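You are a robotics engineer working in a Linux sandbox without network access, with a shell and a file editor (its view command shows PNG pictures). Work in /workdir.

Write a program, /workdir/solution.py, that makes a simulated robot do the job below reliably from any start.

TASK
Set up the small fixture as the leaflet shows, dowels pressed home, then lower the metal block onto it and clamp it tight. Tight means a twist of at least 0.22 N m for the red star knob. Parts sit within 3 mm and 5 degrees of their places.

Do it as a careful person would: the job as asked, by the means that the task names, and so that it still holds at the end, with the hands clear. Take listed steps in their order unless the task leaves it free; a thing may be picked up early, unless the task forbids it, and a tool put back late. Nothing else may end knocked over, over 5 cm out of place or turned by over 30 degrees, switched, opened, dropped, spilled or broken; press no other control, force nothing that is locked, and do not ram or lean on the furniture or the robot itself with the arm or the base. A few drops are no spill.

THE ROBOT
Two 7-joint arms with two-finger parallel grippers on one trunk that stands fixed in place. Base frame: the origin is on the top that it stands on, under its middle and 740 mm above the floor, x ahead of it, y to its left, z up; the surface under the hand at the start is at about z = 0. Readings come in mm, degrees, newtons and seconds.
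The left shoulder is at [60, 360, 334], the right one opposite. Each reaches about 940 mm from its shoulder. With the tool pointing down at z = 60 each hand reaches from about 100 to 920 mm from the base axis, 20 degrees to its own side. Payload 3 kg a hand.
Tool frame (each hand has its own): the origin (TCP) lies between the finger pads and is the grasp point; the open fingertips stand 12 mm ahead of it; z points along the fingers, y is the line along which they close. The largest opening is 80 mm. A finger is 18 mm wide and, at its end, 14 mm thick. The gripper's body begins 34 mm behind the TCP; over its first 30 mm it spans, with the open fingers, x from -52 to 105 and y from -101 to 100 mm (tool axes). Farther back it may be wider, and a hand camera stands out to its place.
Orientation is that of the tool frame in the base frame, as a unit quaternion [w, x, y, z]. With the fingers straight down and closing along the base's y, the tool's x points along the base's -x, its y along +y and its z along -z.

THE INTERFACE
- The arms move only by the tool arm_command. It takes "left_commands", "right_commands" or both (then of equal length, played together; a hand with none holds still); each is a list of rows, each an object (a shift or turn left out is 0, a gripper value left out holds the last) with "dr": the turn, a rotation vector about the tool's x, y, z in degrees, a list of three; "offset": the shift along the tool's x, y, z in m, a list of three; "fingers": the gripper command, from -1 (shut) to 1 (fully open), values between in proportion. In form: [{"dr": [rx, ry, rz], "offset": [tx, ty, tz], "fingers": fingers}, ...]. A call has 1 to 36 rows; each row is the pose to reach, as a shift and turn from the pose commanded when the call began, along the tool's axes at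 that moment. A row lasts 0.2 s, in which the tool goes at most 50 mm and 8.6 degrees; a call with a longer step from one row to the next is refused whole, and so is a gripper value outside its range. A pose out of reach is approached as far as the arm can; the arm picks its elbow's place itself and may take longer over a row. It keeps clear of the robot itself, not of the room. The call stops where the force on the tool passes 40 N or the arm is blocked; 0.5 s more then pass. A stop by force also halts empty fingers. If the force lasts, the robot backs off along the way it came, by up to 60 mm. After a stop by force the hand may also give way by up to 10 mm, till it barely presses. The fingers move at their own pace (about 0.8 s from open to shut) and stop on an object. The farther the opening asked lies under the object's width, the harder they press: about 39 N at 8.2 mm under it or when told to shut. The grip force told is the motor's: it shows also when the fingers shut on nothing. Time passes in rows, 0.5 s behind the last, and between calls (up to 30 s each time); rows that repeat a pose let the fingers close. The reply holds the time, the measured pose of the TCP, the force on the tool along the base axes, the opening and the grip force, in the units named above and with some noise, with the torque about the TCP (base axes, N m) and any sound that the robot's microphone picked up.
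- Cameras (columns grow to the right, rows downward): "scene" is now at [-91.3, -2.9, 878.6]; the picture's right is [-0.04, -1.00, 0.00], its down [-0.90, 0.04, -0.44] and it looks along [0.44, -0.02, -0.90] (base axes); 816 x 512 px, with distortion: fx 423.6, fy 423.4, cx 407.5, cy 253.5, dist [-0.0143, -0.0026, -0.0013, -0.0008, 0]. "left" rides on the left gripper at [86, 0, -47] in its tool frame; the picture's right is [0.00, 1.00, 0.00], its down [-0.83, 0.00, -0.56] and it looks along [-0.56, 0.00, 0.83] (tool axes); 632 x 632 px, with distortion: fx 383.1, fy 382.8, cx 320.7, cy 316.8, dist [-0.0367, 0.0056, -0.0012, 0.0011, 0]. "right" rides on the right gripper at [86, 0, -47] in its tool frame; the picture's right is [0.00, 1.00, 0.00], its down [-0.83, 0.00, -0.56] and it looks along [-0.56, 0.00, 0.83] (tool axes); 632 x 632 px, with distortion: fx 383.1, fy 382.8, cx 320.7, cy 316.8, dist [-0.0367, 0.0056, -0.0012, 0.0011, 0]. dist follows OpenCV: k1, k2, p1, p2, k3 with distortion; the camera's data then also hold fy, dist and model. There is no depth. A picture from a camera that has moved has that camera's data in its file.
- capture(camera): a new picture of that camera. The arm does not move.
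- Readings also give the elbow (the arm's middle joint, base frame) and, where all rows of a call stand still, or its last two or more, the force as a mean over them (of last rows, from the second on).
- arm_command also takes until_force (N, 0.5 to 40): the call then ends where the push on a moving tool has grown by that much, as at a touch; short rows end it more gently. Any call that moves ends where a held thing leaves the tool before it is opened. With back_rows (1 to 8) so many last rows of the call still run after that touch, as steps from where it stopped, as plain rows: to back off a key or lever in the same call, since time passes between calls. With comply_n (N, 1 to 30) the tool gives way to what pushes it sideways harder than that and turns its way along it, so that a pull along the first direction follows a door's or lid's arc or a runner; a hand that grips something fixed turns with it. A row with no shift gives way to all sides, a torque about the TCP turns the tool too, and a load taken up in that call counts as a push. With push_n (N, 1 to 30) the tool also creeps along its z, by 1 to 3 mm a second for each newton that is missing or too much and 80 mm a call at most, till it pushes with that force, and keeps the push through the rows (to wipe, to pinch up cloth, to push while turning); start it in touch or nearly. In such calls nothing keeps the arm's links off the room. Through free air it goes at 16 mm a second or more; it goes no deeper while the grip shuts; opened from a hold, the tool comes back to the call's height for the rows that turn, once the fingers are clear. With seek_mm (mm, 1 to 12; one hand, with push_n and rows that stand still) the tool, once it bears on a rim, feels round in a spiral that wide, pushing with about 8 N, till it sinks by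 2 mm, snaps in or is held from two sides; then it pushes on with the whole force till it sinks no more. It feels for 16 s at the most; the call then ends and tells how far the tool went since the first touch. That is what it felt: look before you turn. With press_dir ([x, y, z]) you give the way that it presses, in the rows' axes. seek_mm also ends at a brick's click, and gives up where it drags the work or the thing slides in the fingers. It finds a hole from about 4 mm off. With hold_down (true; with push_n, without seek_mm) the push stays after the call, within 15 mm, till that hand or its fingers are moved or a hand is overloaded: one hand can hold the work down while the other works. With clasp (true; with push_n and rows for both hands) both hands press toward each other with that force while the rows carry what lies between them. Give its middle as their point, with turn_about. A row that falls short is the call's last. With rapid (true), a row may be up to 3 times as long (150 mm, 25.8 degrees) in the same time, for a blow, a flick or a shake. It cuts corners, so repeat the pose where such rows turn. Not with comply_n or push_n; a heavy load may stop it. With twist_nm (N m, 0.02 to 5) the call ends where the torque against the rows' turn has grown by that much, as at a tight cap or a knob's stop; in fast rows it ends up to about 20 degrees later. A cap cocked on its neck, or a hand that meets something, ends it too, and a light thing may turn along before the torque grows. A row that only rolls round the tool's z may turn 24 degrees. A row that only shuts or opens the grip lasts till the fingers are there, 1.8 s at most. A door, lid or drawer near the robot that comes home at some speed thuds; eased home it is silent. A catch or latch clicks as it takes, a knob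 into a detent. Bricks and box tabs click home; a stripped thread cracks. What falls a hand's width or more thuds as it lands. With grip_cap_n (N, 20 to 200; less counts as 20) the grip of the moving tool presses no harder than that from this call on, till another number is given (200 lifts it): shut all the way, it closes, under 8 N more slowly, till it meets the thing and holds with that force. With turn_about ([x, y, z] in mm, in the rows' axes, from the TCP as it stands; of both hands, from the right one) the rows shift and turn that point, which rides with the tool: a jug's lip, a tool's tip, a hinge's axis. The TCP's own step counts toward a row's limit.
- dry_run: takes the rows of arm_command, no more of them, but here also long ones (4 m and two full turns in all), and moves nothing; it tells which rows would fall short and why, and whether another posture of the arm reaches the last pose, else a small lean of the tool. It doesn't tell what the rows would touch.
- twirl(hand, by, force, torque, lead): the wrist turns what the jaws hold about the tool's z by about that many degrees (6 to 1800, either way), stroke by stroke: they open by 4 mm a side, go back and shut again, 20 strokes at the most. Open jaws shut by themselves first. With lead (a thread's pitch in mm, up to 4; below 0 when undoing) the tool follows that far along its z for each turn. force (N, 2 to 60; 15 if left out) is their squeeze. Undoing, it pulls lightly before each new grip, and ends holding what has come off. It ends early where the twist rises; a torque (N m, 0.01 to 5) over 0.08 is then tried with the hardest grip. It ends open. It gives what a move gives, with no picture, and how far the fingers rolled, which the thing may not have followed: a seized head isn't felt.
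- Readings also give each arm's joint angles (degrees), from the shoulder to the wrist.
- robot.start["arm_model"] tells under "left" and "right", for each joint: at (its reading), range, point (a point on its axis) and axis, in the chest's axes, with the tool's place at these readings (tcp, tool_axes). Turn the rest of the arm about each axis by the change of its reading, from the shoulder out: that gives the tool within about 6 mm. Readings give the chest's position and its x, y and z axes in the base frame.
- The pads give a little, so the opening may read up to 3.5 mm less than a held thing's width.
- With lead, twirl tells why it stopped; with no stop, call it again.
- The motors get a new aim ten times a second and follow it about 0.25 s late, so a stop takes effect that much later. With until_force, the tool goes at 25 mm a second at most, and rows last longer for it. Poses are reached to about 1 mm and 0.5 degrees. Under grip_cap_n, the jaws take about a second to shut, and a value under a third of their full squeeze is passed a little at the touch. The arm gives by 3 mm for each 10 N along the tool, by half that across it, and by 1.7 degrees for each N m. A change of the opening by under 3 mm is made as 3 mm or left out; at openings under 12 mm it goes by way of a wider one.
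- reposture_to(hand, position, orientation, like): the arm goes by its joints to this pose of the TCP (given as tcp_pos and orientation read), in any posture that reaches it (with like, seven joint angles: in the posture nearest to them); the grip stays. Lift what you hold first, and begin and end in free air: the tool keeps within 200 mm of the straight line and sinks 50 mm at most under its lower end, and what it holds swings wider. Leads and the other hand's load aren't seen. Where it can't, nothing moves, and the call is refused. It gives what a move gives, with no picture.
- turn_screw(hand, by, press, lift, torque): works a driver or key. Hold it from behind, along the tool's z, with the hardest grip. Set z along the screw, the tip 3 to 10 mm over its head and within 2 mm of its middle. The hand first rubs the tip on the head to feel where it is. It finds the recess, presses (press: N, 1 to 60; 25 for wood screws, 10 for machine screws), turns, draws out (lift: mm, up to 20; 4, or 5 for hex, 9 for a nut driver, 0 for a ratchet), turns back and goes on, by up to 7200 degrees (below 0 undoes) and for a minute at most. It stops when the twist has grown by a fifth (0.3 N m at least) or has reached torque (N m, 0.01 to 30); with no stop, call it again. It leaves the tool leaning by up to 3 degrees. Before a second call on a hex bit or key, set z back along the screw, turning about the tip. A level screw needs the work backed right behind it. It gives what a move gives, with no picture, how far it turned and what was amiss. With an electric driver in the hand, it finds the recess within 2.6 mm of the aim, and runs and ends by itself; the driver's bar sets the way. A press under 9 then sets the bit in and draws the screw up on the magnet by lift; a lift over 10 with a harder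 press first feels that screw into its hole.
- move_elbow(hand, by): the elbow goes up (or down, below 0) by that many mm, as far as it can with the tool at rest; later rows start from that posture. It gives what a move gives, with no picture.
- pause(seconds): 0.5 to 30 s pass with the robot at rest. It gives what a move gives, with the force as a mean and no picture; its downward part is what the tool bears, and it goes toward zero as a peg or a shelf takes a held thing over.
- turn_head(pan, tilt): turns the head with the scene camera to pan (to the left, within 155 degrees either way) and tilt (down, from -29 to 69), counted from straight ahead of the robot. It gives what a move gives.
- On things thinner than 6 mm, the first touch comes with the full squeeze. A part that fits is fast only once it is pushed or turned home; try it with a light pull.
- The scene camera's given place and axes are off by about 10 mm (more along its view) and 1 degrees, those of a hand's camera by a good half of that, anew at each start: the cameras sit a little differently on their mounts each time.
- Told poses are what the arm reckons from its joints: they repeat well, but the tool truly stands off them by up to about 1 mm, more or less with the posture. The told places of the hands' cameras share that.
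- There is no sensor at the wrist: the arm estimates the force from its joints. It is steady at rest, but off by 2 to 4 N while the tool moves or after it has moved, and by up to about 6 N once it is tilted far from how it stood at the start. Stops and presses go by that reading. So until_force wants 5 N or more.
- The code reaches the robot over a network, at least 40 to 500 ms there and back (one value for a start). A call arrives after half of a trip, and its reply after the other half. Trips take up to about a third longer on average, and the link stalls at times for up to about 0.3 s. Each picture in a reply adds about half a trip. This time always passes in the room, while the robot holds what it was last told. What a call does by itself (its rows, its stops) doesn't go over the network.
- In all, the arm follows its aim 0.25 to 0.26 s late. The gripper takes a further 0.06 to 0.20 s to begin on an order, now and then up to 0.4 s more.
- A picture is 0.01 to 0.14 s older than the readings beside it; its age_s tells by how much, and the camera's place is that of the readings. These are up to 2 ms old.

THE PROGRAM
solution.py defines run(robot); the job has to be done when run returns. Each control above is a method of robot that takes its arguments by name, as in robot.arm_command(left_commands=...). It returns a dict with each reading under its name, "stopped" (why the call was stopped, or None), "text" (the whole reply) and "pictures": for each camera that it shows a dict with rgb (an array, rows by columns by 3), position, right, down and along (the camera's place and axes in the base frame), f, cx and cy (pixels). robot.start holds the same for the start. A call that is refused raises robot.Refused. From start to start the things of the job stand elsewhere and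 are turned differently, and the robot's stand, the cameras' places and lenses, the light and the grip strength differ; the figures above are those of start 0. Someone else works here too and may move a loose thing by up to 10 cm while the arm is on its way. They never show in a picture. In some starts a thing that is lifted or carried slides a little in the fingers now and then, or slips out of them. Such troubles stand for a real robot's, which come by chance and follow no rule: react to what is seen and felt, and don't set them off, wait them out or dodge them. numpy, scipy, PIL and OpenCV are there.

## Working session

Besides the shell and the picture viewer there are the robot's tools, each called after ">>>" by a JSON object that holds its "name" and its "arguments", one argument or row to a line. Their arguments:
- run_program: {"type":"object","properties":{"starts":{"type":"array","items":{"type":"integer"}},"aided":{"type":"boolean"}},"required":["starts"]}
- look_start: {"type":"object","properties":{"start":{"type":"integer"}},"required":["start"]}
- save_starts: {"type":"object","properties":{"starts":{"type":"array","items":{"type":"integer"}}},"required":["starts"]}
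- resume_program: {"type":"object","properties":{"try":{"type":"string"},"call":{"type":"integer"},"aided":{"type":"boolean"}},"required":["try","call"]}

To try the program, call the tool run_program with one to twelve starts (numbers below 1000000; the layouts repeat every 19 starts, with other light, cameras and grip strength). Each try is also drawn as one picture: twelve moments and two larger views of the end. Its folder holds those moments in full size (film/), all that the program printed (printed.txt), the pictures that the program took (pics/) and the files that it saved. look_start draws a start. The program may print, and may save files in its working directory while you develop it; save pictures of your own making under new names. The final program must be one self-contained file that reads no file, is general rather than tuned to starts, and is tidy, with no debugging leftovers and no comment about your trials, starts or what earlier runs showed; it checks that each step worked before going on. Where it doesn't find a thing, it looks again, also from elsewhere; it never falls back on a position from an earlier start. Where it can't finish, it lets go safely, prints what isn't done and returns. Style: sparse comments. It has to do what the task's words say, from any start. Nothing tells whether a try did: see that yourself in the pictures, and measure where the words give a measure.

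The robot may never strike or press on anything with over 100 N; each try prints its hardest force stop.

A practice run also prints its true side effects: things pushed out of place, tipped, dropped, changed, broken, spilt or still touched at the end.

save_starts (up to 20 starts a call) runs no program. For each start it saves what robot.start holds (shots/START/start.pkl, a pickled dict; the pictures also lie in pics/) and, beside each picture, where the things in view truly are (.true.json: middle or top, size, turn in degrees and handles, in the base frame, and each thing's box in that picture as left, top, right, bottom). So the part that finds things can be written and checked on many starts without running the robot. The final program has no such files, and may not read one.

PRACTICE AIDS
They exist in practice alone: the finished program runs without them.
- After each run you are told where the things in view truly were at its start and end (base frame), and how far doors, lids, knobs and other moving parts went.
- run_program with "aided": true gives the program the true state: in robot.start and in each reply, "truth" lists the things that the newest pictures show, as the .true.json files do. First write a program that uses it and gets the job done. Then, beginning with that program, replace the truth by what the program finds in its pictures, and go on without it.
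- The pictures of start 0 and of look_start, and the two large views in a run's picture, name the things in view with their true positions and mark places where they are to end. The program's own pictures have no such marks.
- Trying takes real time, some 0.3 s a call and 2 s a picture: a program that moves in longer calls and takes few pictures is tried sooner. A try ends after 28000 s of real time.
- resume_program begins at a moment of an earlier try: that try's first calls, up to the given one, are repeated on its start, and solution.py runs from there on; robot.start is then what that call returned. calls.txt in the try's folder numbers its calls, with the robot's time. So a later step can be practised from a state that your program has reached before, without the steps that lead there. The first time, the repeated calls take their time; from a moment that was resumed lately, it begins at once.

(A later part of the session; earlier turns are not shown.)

```bash
cd /workdir && cat src/4_arm.py src/5_plan.py
```

```text
# ---------------------------------------------------------------- arms

CAMERA = pose((86, 0, -47), pitch=-34.2) @ pose(yaw=90)
ROBOT_BOXES = ([post(0, 0, 50, 0, 92), box(-100, 84, -28, 28, 88, 112), box(-50, 18, -18, 18, 112, 400)]
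               + [b for y in (360, -360) for b in (box(-100, 80, y - 98, y + 98, 0, 20), post(60, y, 68, 0, 110),
                                                   post(60, y, 58, 110, 240), post(60, y, 90, 240, 420))])


class Chain:
    """The joints of one arm, for many postures at once."""

    def __init__(self, model, chest):
        self.points = np.array(model["point"]) + chest
        self.axes = np.array(model["axis"]) / norm(model["axis"], axis=1)[:, None]
        # The forearm bulges along the sixth axis, so that joint's point is put there.
        self.points[5] += 55 * self.axes[5]
        self.at = np.array(model["at"])
        self.low, self.high = np.array(model["range"]).T
        self.tip = pose(np.array(model["tcp"]) + chest)
        self.tip[:3, :3] = Rotation.from_matrix(np.array(model["tool_axes"]).T).as_matrix()
        self.shoulder = self.points[1]
        self.hand = np.sign(self.axes[0, 2])

    def forward(self, q):
        """The tool's poses, and the joints' points and axes."""
        R, t = np.tile(np.eye(3), (len(q), 1, 1)), np.zeros((len(q), 3))
        points, axes = [], []
        for j in range(7):
            points.append(R @ self.points[j] + t)
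            axes.append(R @ self.axes[j])
            R = R @ Rotation.from_rotvec(np.outer(q[:, j] - self.at[j], self.axes[j]), degrees=True).as_matrix()
            t = points[-1] - R @ self.points[j]
        poses = np.tile(np.eye(4), (len(q), 1, 1))
        poses[:, :3, :3], poses[:, :3, 3] = R, t
        return poses @ self.tip, np.stack(points, 1), np.stack(axes, 1)

    def polar(self, T, wrist=None):
        """A tool pose around the shoulder: radius, bearing, and the heading as far as the wrist is or can be wound."""
        x, y = T[:2, 3] - self.shoulder[:2]
        bearing = np.degrees(np.arctan2(y, x))
        middle = bearing - self.hand * ((self.low[6] + self.high[6]) / 2 if wrist is None else wrist)
        return np.array([np.hypot(x, y), bearing, middle + wrap(heading(T) - middle)])

    def solve(self, poses):
        """Plain elbow-up postures for the poses, and their play: how far from a joint's end or a straight joint."""
        poses = np.array(poses)
        _, bearing, yaw = np.array([self.polar(T) for T in poses]).T
        q = np.tile([0.0, 10, 0, 120, 0, 60, 0], (len(poses), 1))
        q[:, 0], q[:, 6] = self.hand * bearing, self.hand * (bearing - yaw)
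        # The robot swings its elbow out when it reaches inward.
        swing = 40 * ramp(q[:, 0], -25, 15)
        for _ in range(30):
            reached, points, axes = self.forward(q)
            turn = Rotation.from_matrix(poses[:, :3, :3] @ reached[:, :3, :3].transpose(0, 2, 1)).as_rotvec()
            error = np.c_[(poses - reached)[:, :3, 3] / 300, turn]
            J = np.concatenate([np.cross(axes, reached[:, None, :3, 3] - points) / 300, axes], 2).transpose(0, 2, 1)
            ease = np.radians(0.3 * (np.clip(q, self.low + 25, self.high - 25) - q))
            ease[:, 2] += np.radians(0.15 * (swing - q[:, 2]))
            pull = np.linalg.solve(J @ J.transpose(0, 2, 1) + 2e-4 * np.eye(6), error[..., None] - J @ ease[..., None])
            step = np.degrees((J.transpose(0, 2, 1) @ pull)[..., 0] + ease)
            q = np.clip(q + step / np.maximum(1, np.abs(step).max(1, keepdims=True) / 20), self.low, self.high)
        play = np.c_[q - self.low, self.high - q, np.maximum(q[:, 5] - 5, 3), q[:, 3] - 38].min(1)
        return q, np.where(norm(error, axis=1) < 0.01, play, -1), points

    def sweep(self, a, b, wrist, blend):
        """Poses on the straight way from a to b, bent where it comes too near to the robot's own posts.

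        The lean of a fades out, and that of b comes in, over the share `blend` of the way.
        """
        start, end = self.polar(a, wrist), self.polar(b)
        spin, length = end[2] - start[2], norm(b[:3, 3] - a[:3, 3])
        leans = [untwist(inv(tool(T[:3, 3], heading(T))) @ T) for T in (a, b)]
        own, path = self.shoulder[:2], []
        for t in np.linspace(0, 1, int(max(length / 30, abs(spin) / 12, norm(leans[1] - leans[0]) / 8, 15 * (1 - blend))) + 2):
            lean = leans[0] * ramp(t, blend, 0) + leans[1] * ramp(t, 1 - blend, 1)
            T = tool(a[:3, 3] + (b - a)[:3, 3] * t, start[2] + spin * t) @ twist(lean)
            bends = [(own, min(430, start[0] + (end[0] - start[0]) * t))]
            bends += [(centre, min(radius, norm(a[:2, 3] - centre) + 2 * length * t, norm(b[:2, 3] - centre) + 2 * length * (1 - t)))
                      for centre, radius in ((own, 330), (own * (1, -1), 330), (np.zeros(2), 230))]
            for centre, radius in bends:
                T[:2, 3] += (T[:2, 3] - centre) * max(0, radius / norm(T[:2, 3] - centre) - 1)
            path.append(T)
        return path


class Arm:
    """One arm: its latest readings, its camera's mount, and what it holds."""

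    def __init__(self, robot, side):
        self.robot, self.side = robot, side
        self.chain = Chain(robot.start["arm_model"][side], np.array(robot.start["chest position"]))
        self.outward = np.sign(self.chain.shoulder[1])
        self.home = tool(apply(pose((*self.chain.shoulder[:2], 400), 35 * self.outward), (450, 0, 0)), 0)
        self.mount, self.fixture = np.eye(4), None
        self.held, self.grip, self.gripped = None, None, 0
        self.tried = []
        self.read(robot.start)

    def read(self, reply):
        w, x, y, z = reply[self.side + "_orientation"]
        self.pose = pose(reply[self.side + "_tcp_pos"])
        self.pose[:3, :3] = Rotation.from_quat([x, y, z, w]).as_matrix()
        self.force = np.array(reply[self.side + "_contact_force"])
        self.moment = np.array(reply[self.side + "_moment"])
        self.opening = reply[self.side + "_gripper_width"]
        self.joints = np.array(reply[self.side + "_joint angles"])
        self.stopped, self.text = reply["stopped"], reply["text"]

    def rows(self, poses):
        rows, turn = [], np.zeros(3)
        for T in poses:
            v = untwist(inv(self.pose) @ T)
            long_way = v[3:] * (1 - 360 / (norm(v[3:]) + 1e-9))
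            turn = long_way if norm(v[3:]) > 1 and norm(long_way - turn) < norm(v[3:] - turn) else v[3:]
            rows.append({"offset": (v[:3] / 1000).tolist(), "dr": turn.tolist()})
        return rows

    def command(self, rows, **options):
        self.read(self.robot.arm_command(**{self.side + "_commands": rows}, **options))

    def follow(self, path, step=30, turn=7.5, settle=1, **options):
        """Runs through the poses in rows of at most `step` mm. Tells whether nothing stopped it."""
        poses, last = [], self.pose
        for T in path:
            v = untwist(inv(last) @ T)
            n = int(max(norm(v[:3]) / step, norm(v[3:]) / turn)) + 1
            poses += [last @ twist(v * k / n) for k in range(1, n + 1)]
            last = T
        poses += poses[-1:] * settle
        while poses:
            count = 1
            while count < min(36, len(poses)) and norm(untwist(inv(self.pose) @ poses[count])[3:]) < 150:
                count += 1
            self.command(self.rows(poses[:count]), **options)
            gap = untwist(inv(self.pose) @ poses[count - 1])
            if self.stopped or norm(gap[:3]) > 12 or norm(gap[3:]) > 5:
                return False
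            poses = poses[count:]
        return True

    def can_follow(self, *paths):
        """Asks the robot whether it can run through the paths, one after the other."""
        each = 36 // len(paths)
        poses = [path[round(k)] for path in paths for k in np.linspace(len(path) - 1, 0, min(each, len(path)))[::-1]]
        try:
            return "fall short" not in self.robot.dry_run(**{self.side + "_commands": self.rows(poses)})["text"]
        except self.robot.Refused:
            return False

    def holds(self):
        return bool(self.held) and self.opening > self.gripped - 4

    def load(self):
        return placed(self.grip, SHAPES[self.held].boxes) if self.held else []

    def set_opening(self, opening):
        if abs(opening - self.opening) > 1:
            self.command([{"fingers": float(np.clip(opening / 40 - 1, -1, 1))}] * 2)

    def cover(self):
        return placed(self.pose, PALM[:1] + finger_boxes(self.opening))

    def joint_points(self):
        return self.chain.forward(self.joints[None])[1][0]

    def body(self):
        """Rough boxes around the arm's links."""
        joints = [*self.joint_points()[[1, 3, 4]], self.pose[:3, 3]]
        return [post(x, y, 65, z - 65, z + 65) for a, b in zip(joints, joints[1:]) for x, y, z in np.linspace(a, b, 6)]

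    def view(self):
        return View(self.robot.capture(camera=self.side)["pictures"][self.side], self.mount, self.cover())

    def raise_elbow(self):
        """Raises an elbow that has swung far aside."""
        if self.chain.solve([self.pose])[2][0, 3, 2] - self.joint_points()[3, 2] > 40:
            with contextlib.suppress(self.robot.Refused):
                self.read(self.robot.move_elbow(hand=self.side, by=400))

    def off_plain(self, goal):
        return self.chain.solve([goal])[0][0] - self.joints

    def postures_to(self, goal, step):
        """The joints' way to the plain posture at the goal. The arm keeps the TCP near the straight line while the wrist turns."""
        off = self.off_plain(goal)
        t = np.linspace(0, 1, int(np.abs(off).max() / 20) + 2)[1:, None]
        q, line = self.joints + off * t, self.pose[:3, 3] + (goal - self.pose)[:3, 3] * t ** 0.5
        for _ in range(5 if np.abs(off[:3]).max() < 70 else 0):
            reached, points, axes = self.chain.forward(q)
            J = np.cross(axes, reached[:, None, :3, 3] - points)[:, :4]
            pull = np.linalg.solve(J.transpose(0, 2, 1) @ J + 3e4 * np.eye(3), (line - reached[:, :3, 3])[..., None])
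            q[:, :4] += np.degrees(J @ pull)[..., 0]
        q = np.clip([self.joints, *q], self.chain.low, self.chain.high)
        return np.vstack([np.linspace(a, b, int(np.abs(b - a).max() / step) + 2)[1:] for a, b in zip(q, q[1:])])

    def unwind(self, goal):
        """Goes by the joints to the plain posture at the goal, in steps so small that the hand's way is known. Tells whether it could."""
        postures = self.postures_to(goal, 30)
        for q, T in zip(postures, [*self.chain.forward(postures)[0][:-1], goal]):
            x, y, z, w = Rotation.from_matrix(T[:3, :3]).as_quat().tolist()
            try:
                self.read(self.robot.reposture_to(hand=self.side, position=T[:3, 3].tolist(), orientation=[w, x, y, z], like=q.tolist()))
            except self.robot.Refused:
                return False
            if self.stopped:
                raise Trouble(f"the {self.side} arm was stopped on its way")
        return True
# ---------------------------------------------------------------- planning

WIDTHS = {"plate": 56, "block": 56, "strap": 24, "knob": 38, "thin": 12, "thick": 16}
HAND_CORNERS = np.vstack([apply(B, corners(half)) for B, half in PALM])
ROBOT_POINTS = skin(ROBOT_BOXES, 20)
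JAW_SLACK = 16
DOWEL_START = 7.5
FLAT = pose(pitch=-90)
ROUGH_PITCHES = (-45, -35, -27, -22, -12, 0, 20, 35, 45, 50)
BODIES = {name: SHAPES[whole(name)].hull for name in WIDTHS}
BODIES["knob"] = np.vstack([BODIES["knob"], turned((-11.5, 8.5))])


def tip_depth(pitch):
    """How far the pads' lowest corner lies under the TCP."""
    return 12 * np.cos(np.radians(pitch)) + 9 * abs(np.sin(np.radians(pitch)))


def grasps(name, rough=False):
    """Tool poses in the frame of a part with which it can be fitted: pose, width and cost."""
    floor, width = 1.5 - SHAPES[name].half[0 if name in DOWELS else 2], WIDTHS[name]
    if name in ("plate", "block"):
        # Held near its end, the heavy block may swing down.
        offsets = (0, 12, 18, 24, 30, 38) if name == "plate" or rough else (0, 12, 18, 24, 30)
        for side, pitch, off in itertools.product((1, -1), (0, 15, 30, 40), offsets):
            z = floor + tip_depth(pitch) if name == "plate" else 17
            yield tool((0, -side * off, z), -90 * side, pitch), width, off / 8 + pitch / 40
    elif name == "strap":
        for yaw, pitch, x in itertools.product((0, 180), (0, 20, -12), (0, -10, -20)):
            yield tool((x, 0, floor + tip_depth(pitch)), yaw, pitch), width, abs(x) / 15 + abs(pitch) / 15 + (yaw == 0) / 2
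    elif name == "knob":
        yield tool((0, 0, 4), 0), width, 0
    else:
        # A leaning hand leaves the dowel's -z end free and can stand it upright.
        for pitch in (45, 35, -22):
            at = (tip_depth(90 - abs(pitch)) + DOWEL_START - 12.5, 0, floor + tip_depth(pitch))
            yield FLAT @ tool(at, 180 * (pitch < 0), pitch), width, abs(pitch - 45) / 60


def rough_grasps(name):
    """Tool poses with which a part can be moved about on the table."""
    if name in DOWELS:
        for yaw, skew, pitch in itertools.product((0, 90), (0, 15, -15, 25, -25), (0, 12, 25, 45, 60, -22)):
            at = (0, 0, 1.5 - SHAPES[name].half[0] + tip_depth(pitch))
            width = 28 if yaw else WIDTHS[name] + 8 * bool(skew)
            yield FLAT @ tool(at, yaw + skew, pitch), width, yaw / 45 + (skew / 20) ** 2 + max(pitch / 40, -pitch / 12)
    elif name == "knob":
        for pitch in (0, 20, 35, 50, -20):
            yield tool((0, 0, 6), 0, pitch), WIDTHS[name], max(pitch / 30, -pitch / 12)
    else:
        yield from grasps(name, True)
    if name == "strap":
        for yaw, pitch, x in itertools.product((0, 180), (0, 20, 40, 55), (0, -20, 20, -34, 34)):
            yield tool((x, 0, tip_depth(pitch) - 4.5), yaw, pitch), WIDTHS[name], abs(x) / 15 + pitch / 15
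        for yaw, skew, pitch, x in itertools.product((0, 180), (25, -25, 40, -40), (0, 20, 40), (0, -18, 18)):
            width = round(WIDTHS[name] + 0.6 * abs(skew))
            yield tool((x, 0, tip_depth(pitch) - 4.5), yaw + skew, pitch), width, abs(x) / 15 + pitch / 15 + abs(skew) / 10


def squared(name, grasp):
    """A grasp as it is once the closing jaws have turned the strap square to them."""
    skew = wrap(heading(grasp), 180) if name == "strap" and abs(grasp[2, 1]) < 0.5 else 0
    return moved(grasp, grasp[:2, 3], -skew)


def hand_fits(T, opening, points):
    """Whether the hand at T stays off the table, and its fingers off the points."""
    fingers = placed(T, finger_boxes(opening) + finger_boxes(opening + JAW_SLACK))
    return (apply(T, HAND_CORNERS)[:, 2].min() > 4 and min(apply(B, corners(half))[:, 2].min() for B, half in fingers) > 1
            and distance(points, fingers) > 1)


def any_grasps(name, T, points):
    """Tool poses in the frame of a part that lies anyhow, among the points: pose, width and cost."""
    half, up = SHAPES[name].half, T[2, :3]
    if name in ROUND:
        axes = [np.cross(Z, up)] if abs(up[2]) < 0.95 else [pose(yaw=yaw)[:3, 0] for yaw in range(0, 180, 30)]
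    else:
        axes = [axis for axis in (X, Y, Z) if half @ axis < 32 and abs(up @ axis) < 0.75]
    pad = np.array(list(itertools.product(range(-8, 9, 2), [0], range(-7, 12, 2))))
    # The pads touch a round part only near its axis.
    low, high, full = ((-4, -4, -4 if name == "knob" else -10), (4, 4, 10), 0.35) if name in ROUND else (-half, half, 1)
    for y, pitch in itertools.product([axis * side / norm(axis) for axis in axes for side in (1, -1)], ROUGH_PITCHES):
        width, first = 2 * (half[0] if name in ROUND else half @ np.abs(y)), Z if abs(y[2]) < 0.5 else X
        down, grasp, found = y * (up @ y) - up, np.eye(4), []
        grasp[:3, :3] = np.array([np.cross(y, down / norm(down)), y, down / norm(down)]).T @ pose(pitch=pitch)[:3, :3]
        steps = [np.outer(np.linspace(-1, 1, 13) * (np.abs(way) @ half + 3), way) for way in (first, np.cross(y, first))]
        for at in (steps[0][:, None] + steps[1]).reshape(-1, 3):
            touch = apply(shifted(grasp, at), pad)
            overlap = ((touch > low) & (touch < high)).all(1).mean() / full
            if overlap > (0.55 if name in ROUND else 0.35):
                found.append((norm(at) / 15 + 4 * (1 - overlap), shifted(grasp, at)))
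        for cost, G in sorted(found, key=lambda pair: pair[0]):
            if distance(SHAPES[name].points, placed(G, PALM)) > 3 and hand_fits(T @ G, width, points):
                yield G, width, cost + abs(pitch) / 40


def turnings(name, T, points):
    """Grasps of a fallen part, each with an attitude in which it can then be set down; the most helpful first."""
    half, found = SHAPES[name].half, {}
    for grasp, width, cost in any_grasps(name, T, points):
        y = grasp[:3, 1]
        first = Z if abs(y[2]) < 0.5 else X
        for up, short in itertools.product((first, -first, np.cross(y, first), np.cross(first, y)), (0, 7, -7, 14, -14)):
            tipping = np.degrees(np.arctan2(np.abs(np.cross(y, up)) @ half, np.abs(up) @ half))
            key, rest = (*grasp[:3, :3].round(2).flat, *up.round(2)), np.eye(4)
            rest[:3, :3] = pose(pitch=short)[:3, :3] @ np.array([np.cross(y, up), y, up])
            rest[2, 3] = -apply(rest, BODIES[name])[:, 2].min()
            tilt = angle_between((rest @ grasp)[:3, 2], -Z)
            total = cost + 20 * turns_left(name, up) + abs(short) / 4 + tilt / 40
            if abs(short) < tipping / 2 and tilt < 60 and total < found.get(key, [np.inf])[0] and hand_fits(rest @ grasp, width, []):
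                found[key] = total, grasp, width, rest
    return [option[1:] for option in sorted(found.values(), key=lambda option: option[0])]


def presses(name, T):
    """Poses of the shut hand on top of a part."""
    half, top = SHAPES[name].half, apply(T, BODIES[name])[:, 2].max()
    spots = [T[:3, 3] + T[:3, half.argmax()] * half.max() * share for share in (0, 0.3, -0.3, 0.6, -0.6)]
    return [tool((*spot[:2], top + tip_depth(pitch)), heading(T) + yaw, pitch) @ pose(side * Y)
            for spot in spots for pitch in (0, 15, 35, 55) for yaw in range(0, 360, 30) for side in (0, 8, -8)]


def alike(name, T):
    """The poses in which a lying part looks the same."""
    turns = {"knob": range(0, 360, 36), "thin": (0, 180), "thick": (0, 180)}.get(name, (0,))
    return [moved(T, T[:2, 3], turn) for turn in (turns if lies_level(name, T) else (0,))]


def moved(T, to, turn=0):
    return pose((*to, 0), turn) @ pose((*-T[:2, 3], 0)) @ T


def seats(name):
    """The poses in the fixture in which a part may be let go."""
    if name in DOWELS:
        return [pose((*SEATS[name][:2, 3], PALLET_TOP + 14 - DOWEL_START), yaw) for yaw in range(0, 360, 15)]
    if name == "knob":
        return [SEATS[name] @ pose(yaw=yaw) for yaw in range(0, 360, 30)]
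    return [SEATS[name]]


def looking(target, yaw, pitch, span):
    """The tool pose that aims the hand's camera at a point."""
    camera = tool((0, 0, 0), yaw, pitch) @ CAMERA
    return tool(target - camera[:3, 2] * span - camera[:3, 3], yaw, pitch)


def near(points, centre, radius):
    return points[norm(points - centre, axis=1) < radius]


def links(joints):
    """Points along the forearm and wrist."""
    return np.vstack([np.linspace(joints[3], joints[4], 8), np.linspace(joints[3], joints[5], 8)[5:], joints[6]])


class Room:
    """What stands around one arm, as boxes and as points."""

    def __init__(self, arm, things, extra, mat_end):
        self.arm, self.chain = arm, arm.chain
        # A wall may stand right behind the mat.
        self.back = max(mat_end - 28, (things["leaflet"] @ LEAFLET_BOARD)[0, 3] + 110 if "leaflet" in things else 620)
        self.boxes = boxes_of(things)
        self.goods = np.vstack([apply(T, SHAPES[name].points) for name, T in things.items()] + [skin(extra, 20)])
        self.points = np.vstack([self.goods, ROBOT_POINTS])

    def gap(self, T, opening, load=(), trust=0):
        """The least distance from a hand with its load to anything; the table does not count for the fingers."""
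        boxes = placed(T, [*PALM, *load]) + placed(raised(T, 7), finger_boxes(opening))
        outline = apply(T, np.vstack([HAND_CORNERS, *(apply(B, corners(half)) for B, half in load)]))
        goods, robot = (distance(near(points, apply(T, (0, 0, -90)), 240), boxes) for points in (self.goods, ROBOT_POINTS))
        return min(goods, robot + trust, outline[:, 2].min(), self.back - outline[:, 0].max(), 60)

    def arm_is_clear(self, joints, radius=66):
        points = links(joints)
        return min(points[:, 2].min(), distance(points, self.boxes), self.back - points[:, 0].max()) > radius

    def strain(self, poses, opening, lifts=(0, 30, 60), least=4, swing=False):
        """A cost for each pose with its way up: high where it is tight or hard to reach, infinite if impossible."""
        costs, places = np.full(len(poses), np.inf), np.array(poses)[:, :3, 3]
        _, play, joints = self.chain.solve([raised(T, lift) for lift in (lifts[0], lifts[-1]) for T in poses])
        play = play.reshape(2, -1).min(0)
        own, other = (norm(places[:, :2] - self.chain.shoulder[:2] * (1, side), axis=1) for side in (1, -1))
        # By swinging its elbow, the arm gets nearer to its foot than in a plain posture.
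        play = np.maximum(play, 3 * (swing & (own < 330) & (places[:, 2] < 100)))
        across = np.abs(places[:, 1] - self.chain.shoulder[1])
        for k in np.flatnonzero(play > 2):
            if self.arm_is_clear(joints[k]) and self.gap(poses[k], opening) >= least:
                gap = min(self.gap(raised(poses[k], lift), opening) for lift in lifts)
                if gap >= least:
                    costs[k] = 4 * least / gap + 25 / min(play[k], 40) + max(0, across[k] - 480) / 60 + 6 * ramp(other[k], 310, 220)
        for T in self.arm.tried:
            costs += 1.5 * (np.abs((poses - T) * (60, 60, 60, 1)).max((1, 2)) < 10)
        return costs

    def route(self, a, b, opening, load=()):
        """A way from a to b that rises no higher than it must. A load stays low where it can."""
        # A hand that would pass through a straight wrist turns upright instead.
        sweeps = (self.chain.sweep(a, b, self.arm.joints[6] if a is self.arm.pose else None, blend) for blend in (1, 0.3))
        path = max(sweeps, key=lambda path: np.minimum(self.chain.solve(path)[0][:, 5], 12).mean())
        margins = [min(20, self.gap(raised(T, 300), opening, load, 16)) for T in path]
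        heights = np.array([T[2, 3] for T in path])
        if load:
            heights[1:-1] = heights.min()
        for _ in range(22):
            heights = np.minimum(np.maximum.accumulate(heights), np.maximum.accumulate(heights[::-1])[::-1])
            path = [raised(T, z - T[2, 3]) for T, z in zip(path, heights)]
            _, play, joints = self.chain.solve(path)
            tight = [T[2, 3] < 440 and (self.gap(T, opening, load, 16) < margins[k] or play[k] > 0 and not self.arm_is_clear(joints[k]))
                     for k, T in enumerate(path)]
            if not any(tight):
                break
            heights += 20 * np.array(tight)
        return [raised(T, heights[max(0, k - 1):k + 2].max() - T[2, 3]) for k, T in enumerate(path)] + [b]

    def routes(self, goal, opening, load=()):
        """The direct way from where the arm is, then ways round, then ways that begin with a level step aside."""
        start = self.arm.pose
        yield self.route(start, goal, opening, load)
        asides = [shifted(start, pose(yaw=yaw)[:3, 0] * 100 + 30 * Z) for yaw in (0, 45, -45, 90, -90)]
        for via in [*asides, tool((380, 60 * self.arm.outward, 320), 0), self.arm.home]:
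            if self.gap(via, opening, load) > 15 and self.chain.solve([via])[1][0] > 5:
                yield self.route(start, via, opening, load) + self.route(via, goal, opening, load)
        least = min(15, self.gap(start, opening, load, 16) - 2)
        for length, yaw in itertools.product((70, 140), (0, 45, -45, 90, -90)):
            level = [shifted(start, pose(yaw=yaw)[:3, 0] * length * t) for t in np.linspace(0.2, 1, 5)]
            if all(self.gap(T, opening, load, 16) > least for T in level):
                yield level + self.route(level[-1], goal, opening, load)

    def escapes(self, opening, load=()):
        """Poses that the arm can reach by its joints, in a plain posture, without touching anything."""
        start = self.arm.pose
        least = min(15, self.gap(start, opening, load, 16) - 2)
        upright = tool(start[:3, 3], heading(start))
        for goal in [raised(T, lift) for lift in (0, 60, 130, 200) for T in (start, upright)] + [self.arm.home]:
            poses, joints, _ = self.chain.forward(self.arm.postures_to(goal, 4))
            if (self.chain.solve([goal])[1][0] > 5 and all(self.arm_is_clear(points, 60) for points in joints)
                    and all(self.gap(T, opening, load, 16) > least for T in poses)):
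                yield goal
```

```bash
cd /workdir && cat src/1_geometry.py
```

```text
"""Sets up the small fixture as its leaflet shows and clamps the metal block on it.

Lengths are in mm and angles in degrees. A pose is a 4 x 4 matrix in the base frame.
The fixture's frame lies on the table under the pallet's middle, with x toward the stud.
"""
import contextlib
import itertools

import cv2
import numpy as np
from numpy.linalg import inv, norm
from scipy.spatial.transform import Rotation


class Trouble(Exception):
    """A step did not work."""


# ---------------------------------------------------------------- poses

X, Y, Z = np.eye(3)


def pose(at=(0, 0, 0), yaw=0, pitch=0, roll=0):
    T = np.eye(4)
    T[:3, :3] = Rotation.from_euler("ZYX", [yaw, pitch, roll], degrees=True).as_matrix()
    T[:3, 3] = at
    return T


def tool(at, yaw, pitch=0):
    """The tool pointing down; a positive pitch raises the side with the camera."""
    return pose(at, yaw, 180 + pitch)


def twist(v):
    T = np.eye(4)
    T[:3, :3] = cv2.Rodrigues(np.radians(np.asarray(v[3:6], float)))[0]
    T[:3, 3] = v[:3]
    return T


def untwist(T):
    return np.r_[T[:3, 3], Rotation.from_matrix(T[:3, :3]).as_rotvec(degrees=True)]


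def shifted(T, by):
    T = T.copy()
    T[:3, 3] += by
    return T


def raised(T, height):
    return shifted(T, (0, 0, height))


def apply(T, points):
    return np.asarray(points, float) @ T[:3, :3].T + T[:3, 3]


def heading(T):
    """The turn about the vertical, told by the y axis."""
    return np.degrees(np.arctan2(-T[0, 1], T[1, 1]))


def wrap(angle, period=360):
    return (angle + period / 2) % period - period / 2


def ramp(value, low, high):
    return np.clip((value - low) / (high - low), 0, 1)


def angle_between(a, b):
    return np.degrees(np.arccos(np.clip(a @ b / norm(a) / norm(b), -1, 1)))


# ---------------------------------------------------------------- shapes

FACE_FRAMES = {"+z": pose(), "-z": pose(pitch=180), "+x": pose(pitch=90), "-x": pose(pitch=-90),
               "+y": pose(roll=-90), "-y": pose(roll=90)}


def line(a, b, n, trim=0.06):
    """Samples of an edge: rows of point and direction."""
    a, b = np.array(a, float), np.array(b, float)
    t = np.linspace(trim, 1 - trim, n)[:, None]
    return np.c_[a + (b - a) * t, np.tile((b - a) / norm(b - a), (n, 1))]


def polygon(corners, step, trim=0.06):
    corners = np.array(corners, float)
    return np.vstack([line(a, b, max(2, int(norm(b - a) / step)), trim)
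                      for a, b in zip(corners, np.roll(corners, -1, 0))])


def rectangle(x0, x1, y0, y1, z, step, trim=0.06):
    return polygon([(x0, y0, z), (x1, y0, z), (x1, y1, z), (x0, y1, z)], step, trim)


def circle(x, y, z, r, n=16):
    a = np.arange(n) * 2 * np.pi / n
    c, s = np.cos(a), np.sin(a)
    return np.c_[x + r * c, y + r * s, np.full(n, z), -s, c, np.zeros(n)]


def on_face(face, *marks):
    """Marks drawn in a frame whose z looks out of a face: rows of point, direction and normal."""
    F, marks = FACE_FRAMES[face], np.vstack(marks)
    return np.c_[apply(F, marks[:, :3]), marks[:, 3:] @ F[:3, :3].T, np.tile(F[:3, 2], (len(marks), 1))]


def holes(face, height, found):
    return on_face(face, *(circle(x, y, height, r, max(16, int(2.5 * r))) for x, y, r in found))


def corners(half):
    return np.array(list(itertools.product((-1, 1), repeat=3))) * half


def chamfered(half, by):
    return np.vstack([corners(np.array(half) - by * (1 - np.eye(3)[k])) for k in range(3)])


def turned(*rings):
    return np.vstack([circle(0, 0, z, r, 32)[:, :3] for z, r in rings])


def lobed(*rings):
    a = np.radians(np.arange(0, 360, 6))
    return np.vstack([np.c_[np.c_[np.cos(a), np.sin(a)] * (r + 1.3 * np.cos(5 * a))[:, None], np.full(60, z)] for z, r in rings])


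def box(x0, x1, y0, y1, z0, z1):
    return pose(((x0 + x1) / 2, (y0 + y1) / 2, (z0 + z1) / 2)), np.abs([x1 - x0, y1 - y0, z1 - z0]) / 2


def post(x, y, r, z0, z1):
    return box(x - r, x + r, y - r, y + r, z0, z1)


def placed(T, boxes):
    return [(T @ B, half) for B, half in boxes]


def skin(boxes, step):
    """Points that cover the faces of boxes."""
    found = []
    for B, half in boxes:
        grid = np.stack(np.meshgrid(*[np.linspace(-h, h, int(2 * h / step) + 2) for h in half]), -1).reshape(-1, 3)
        found.append(apply(B, grid[(np.abs(grid) > half - 1e-6).any(1)]))
    return np.vstack(found)


def distance(points, boxes):
    """How far the nearest of the points is from the boxes; below zero inside."""
    least = np.inf
    if len(points):
        for B, half in boxes:
            out = np.abs((points - B[:3, 3]) @ B[:3, :3]) - half
            least = min(least, (norm(np.maximum(out, 0), axis=1) + np.minimum(out.max(1), 0)).min())
    return least


def hidden(eye, points, boxes, grow):
    """Which points lie behind one of the boxes, seen from the eye."""
    behind = np.zeros(len(points), bool)
    for B, half in boxes:
        start = (eye - B[:3, 3]) @ B[:3, :3]
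        if (np.abs(start) < half + grow).all():
            continue
        way = (points - eye) @ B[:3, :3] + 1e-9
        a, b = (-half - grow - start) / way, (half + grow - start) / way
        enter, leave = np.minimum(a, b).max(1), np.maximum(a, b).min(1)
        behind |= (enter < leave) & (enter < 1) & (leave > 0)
    return behind


class Shape:
    """Boxes for collisions, a convex hull for the outline, and marks on the faces."""

    def __init__(self, boxes, hull=None, marks=(), step=5):
        self.boxes, self.hull = boxes, hull
        self.marks = np.vstack([np.zeros((0, 9)), *marks])
        self.half = boxes[0][1]
        self.points = skin(boxes, step)


def solid(half):
    return [(np.eye(4), np.array(half, float))]


def dowel(r):
    return Shape(solid((r, r, 14)), turned((-14, r - 2), (-10, r), (10, r), (14, r - 2)),
                 [on_face(face, circle(0, 0, 14, r - 2, 24)) for face in ("+z", "-z")])


PINS = ((0, 66), (-16, -66), (16, -66))
POST_TOP, PIN_TOP, PALLET_TOP, BLOCK_TOP, STRAP_TOP, STUD_TOP = 50, 60.5, 68, 126, 138, 158.5
STUD_X, HEEL_X, DOWEL_Y = 62, 92, 33
PLATE_HOLES = [(x, y, 4.3) for x, y in PINS] + [(0, DOWEL_Y, 6.1), (0, -DOWEL_Y, 8.1)]
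STRAP_HOLES = [(7, 0, 4.7), (37, 0, 4.3)]
LEAFLET_BOARD = pose((76, 0, 135), pitch=-60)

BLOCK_TOP_MARKS = on_face("+z", rectangle(-26.3, 26.3, -50.3, 50.3, 29, 4), rectangle(-17.1, 17.1, 21.1, 45.2, 29, 4, 0.25),
                          rectangle(-17.1, 17.1, -45.2, -21.1, 29, 4, 0.25))
FRONT_HOLES = [(z, y, 4) for y in (-43, 43) for z in (20.5, -3.5)]
KNOB_TOP_MARKS = holes("+z", 11.5, [(0, 0, 9.2), (0, 0, 4.25)])

SHAPES = {
    "fixture": Shape([box(-45, 108, -98, 98, 0, 10), post(STUD_X, 0, 7, 10, 18), post(STUD_X, 0, 4, 18, STUD_TOP),
                      post(HEEL_X, 0, 8, 10, BLOCK_TOP), post(HEEL_X, 0, 4, BLOCK_TOP, 137)]
                     + [post(x, y, 8, 10, POST_TOP) for x, y in PINS]
                     + [post(x, y, 4, POST_TOP, PIN_TOP) for x, y in PINS],
                     marks=[on_face("+z", rectangle(-44.9, 108.1, -97.5, 97.9, 9.4, 5),
                                    rectangle(-40.1, -28.1, -34.8, 35.2, 9.4, 3, 0.2))]),
    "leaflet": Shape([(LEAFLET_BOARD, np.array([152, 212, 3.0])), box(10, 195, -210, 210, 0, 4)],
                     apply(LEAFLET_BOARD, corners((150, 208, 1))), step=8),
    "holder": Shape(solid((22, 55, 8)), chamfered((22, 55, 8), 1)),
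    "plate": Shape(solid((28, 79, 9)), chamfered((28, 79, 9), 0.6), [holes("+z", 9, PLATE_HOLES), holes("-z", 9, PLATE_HOLES[:3])]),
    "thin": dowel(6),
    "thick": dowel(8),
    "block": Shape(solid((28, 52, 29)), chamfered((28, 52, 29), 1.7), [BLOCK_TOP_MARKS]),
    "strap": Shape(solid((49, 12, 6)), chamfered((49, 12, 6), 0.6),
                   [holes("+z", 6, STRAP_HOLES), holes("-z", 6, np.multiply(STRAP_HOLES, (-1, 1, 1)))]),
    "knob": Shape(solid((19, 19, 11.5)), None, [KNOB_TOP_MARKS]),
    "whole block": Shape(solid((28, 52, 29)), chamfered((28, 52, 29), 1.7), [
        BLOCK_TOP_MARKS, holes("-z", 29, [(0, -DOWEL_Y, 8.5), (0, DOWEL_Y, 6.5)]),
        holes("-x", 28, FRONT_HOLES + [(5, -14, 10), (5, 15, 12)]), holes("+x", 28, [(-4.5, -14.5, 12), (-4.5, 14.5, 12)]),
        holes("+y", 52, [(0, -8, 11)]), holes("-y", 52, [(0, 8, 11)])]),
    "whole knob": Shape(solid((19, 19, 11.5)), lobed((-4, 16), (-2, 18), (9.5, 18), (11.5, 16)),
                        [KNOB_TOP_MARKS, holes("-z", 11.5, [(0, 0, 8.5), (0, 0, 4.25)])]),
}
DOWELS = ("thin", "thick")
ROUND = (*DOWELS, "knob")
SEATS = {
    "plate": pose((0, 0, POST_TOP + 9)),
    "thin": pose((0, DOWEL_Y, PALLET_TOP)),
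    "thick": pose((0, -DOWEL_Y, PALLET_TOP)),
    "block": pose((0, 0, PALLET_TOP + 29)),
    "strap": pose((STUD_X - 7, 0, BLOCK_TOP + 6)),
    "knob": pose((STUD_X, 0, STRAP_TOP + 11.5)),
}

# The quarter turns that a part needs to lie right, with its x, y, +z or -z up.
QUARTER_TURNS = {"plate": (2, 1, 0, 2), "block": (2, 1, 0, 2), "strap": (1, 2, 0, 0), "knob": (1, 1, 0, 2),
                 "thin": (0, 0, 1, 1), "thick": (0, 0, 1, 1)}

PALM = [box(-19, 19, -102, 102, -70, -34), box(-23, 23, -102, 102, -110, -70), box(-53, -19, -17, 17, -82, -44),
        box(72, 110, -15, 15, -82, -47), box(20, 75, -8, 8, -100, -66), box(-45, 45, -100, 100, -155, -106),
        box(-50, 50, -50, 50, -265, -155)]


def finger_boxes(opening):
    y = opening / 2
    return [b for s in (1, -1) for b in (box(-9, 9, s * y, s * (y + 14), -8, 12),
                                         box(-10.5, 10.5, s * (y + 7), s * (y + 25), -34, -8))]


def alone(name):
    return {name: np.eye(4)}


def whole(name):
    """The name of the shape that shows a part from all sides."""
    return "whole " + name if "whole " + name in SHAPES else name


def boxes_of(things):
    return [b for name, T in things.items() for b in placed(T, SHAPES[name].boxes)]


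def lying(name, x, y, yaw):
    """The pose of a loose thing on the table."""
    if name in DOWELS:
        return pose((x, y, SHAPES[name].half[0]), yaw, 90)
    return pose((x, y, 0 if name in ("fixture", "leaflet") else SHAPES[name].half[2]), yaw)


def turns_left(name, up):
    """How many quarter turns a part needs to lie right when this direction in it points up."""
    side = np.abs(up).argmax()
    return QUARTER_TURNS[name][side + (side == 2 and up[2] < 0)]


def lies_level(name, T):
    """Whether a part has its right attitude, on the table or on something else."""
    tilt = angle_between(T[:3, 2] * np.sign(T[2, 2] + 1e-9), Z)
    return turns_left(name, T[2, :3]) == 0 and abs(tilt - 90 * (name in DOWELS)) < 8


def on_table(name, T):
    return raised(T, lying(name, 0, 0, 0)[2, 3] - T[2, 3])


def lies_right(name, T):
    return lies_level(name, T) and abs(on_table(name, T)[2, 3] - T[2, 3]) < 3
```

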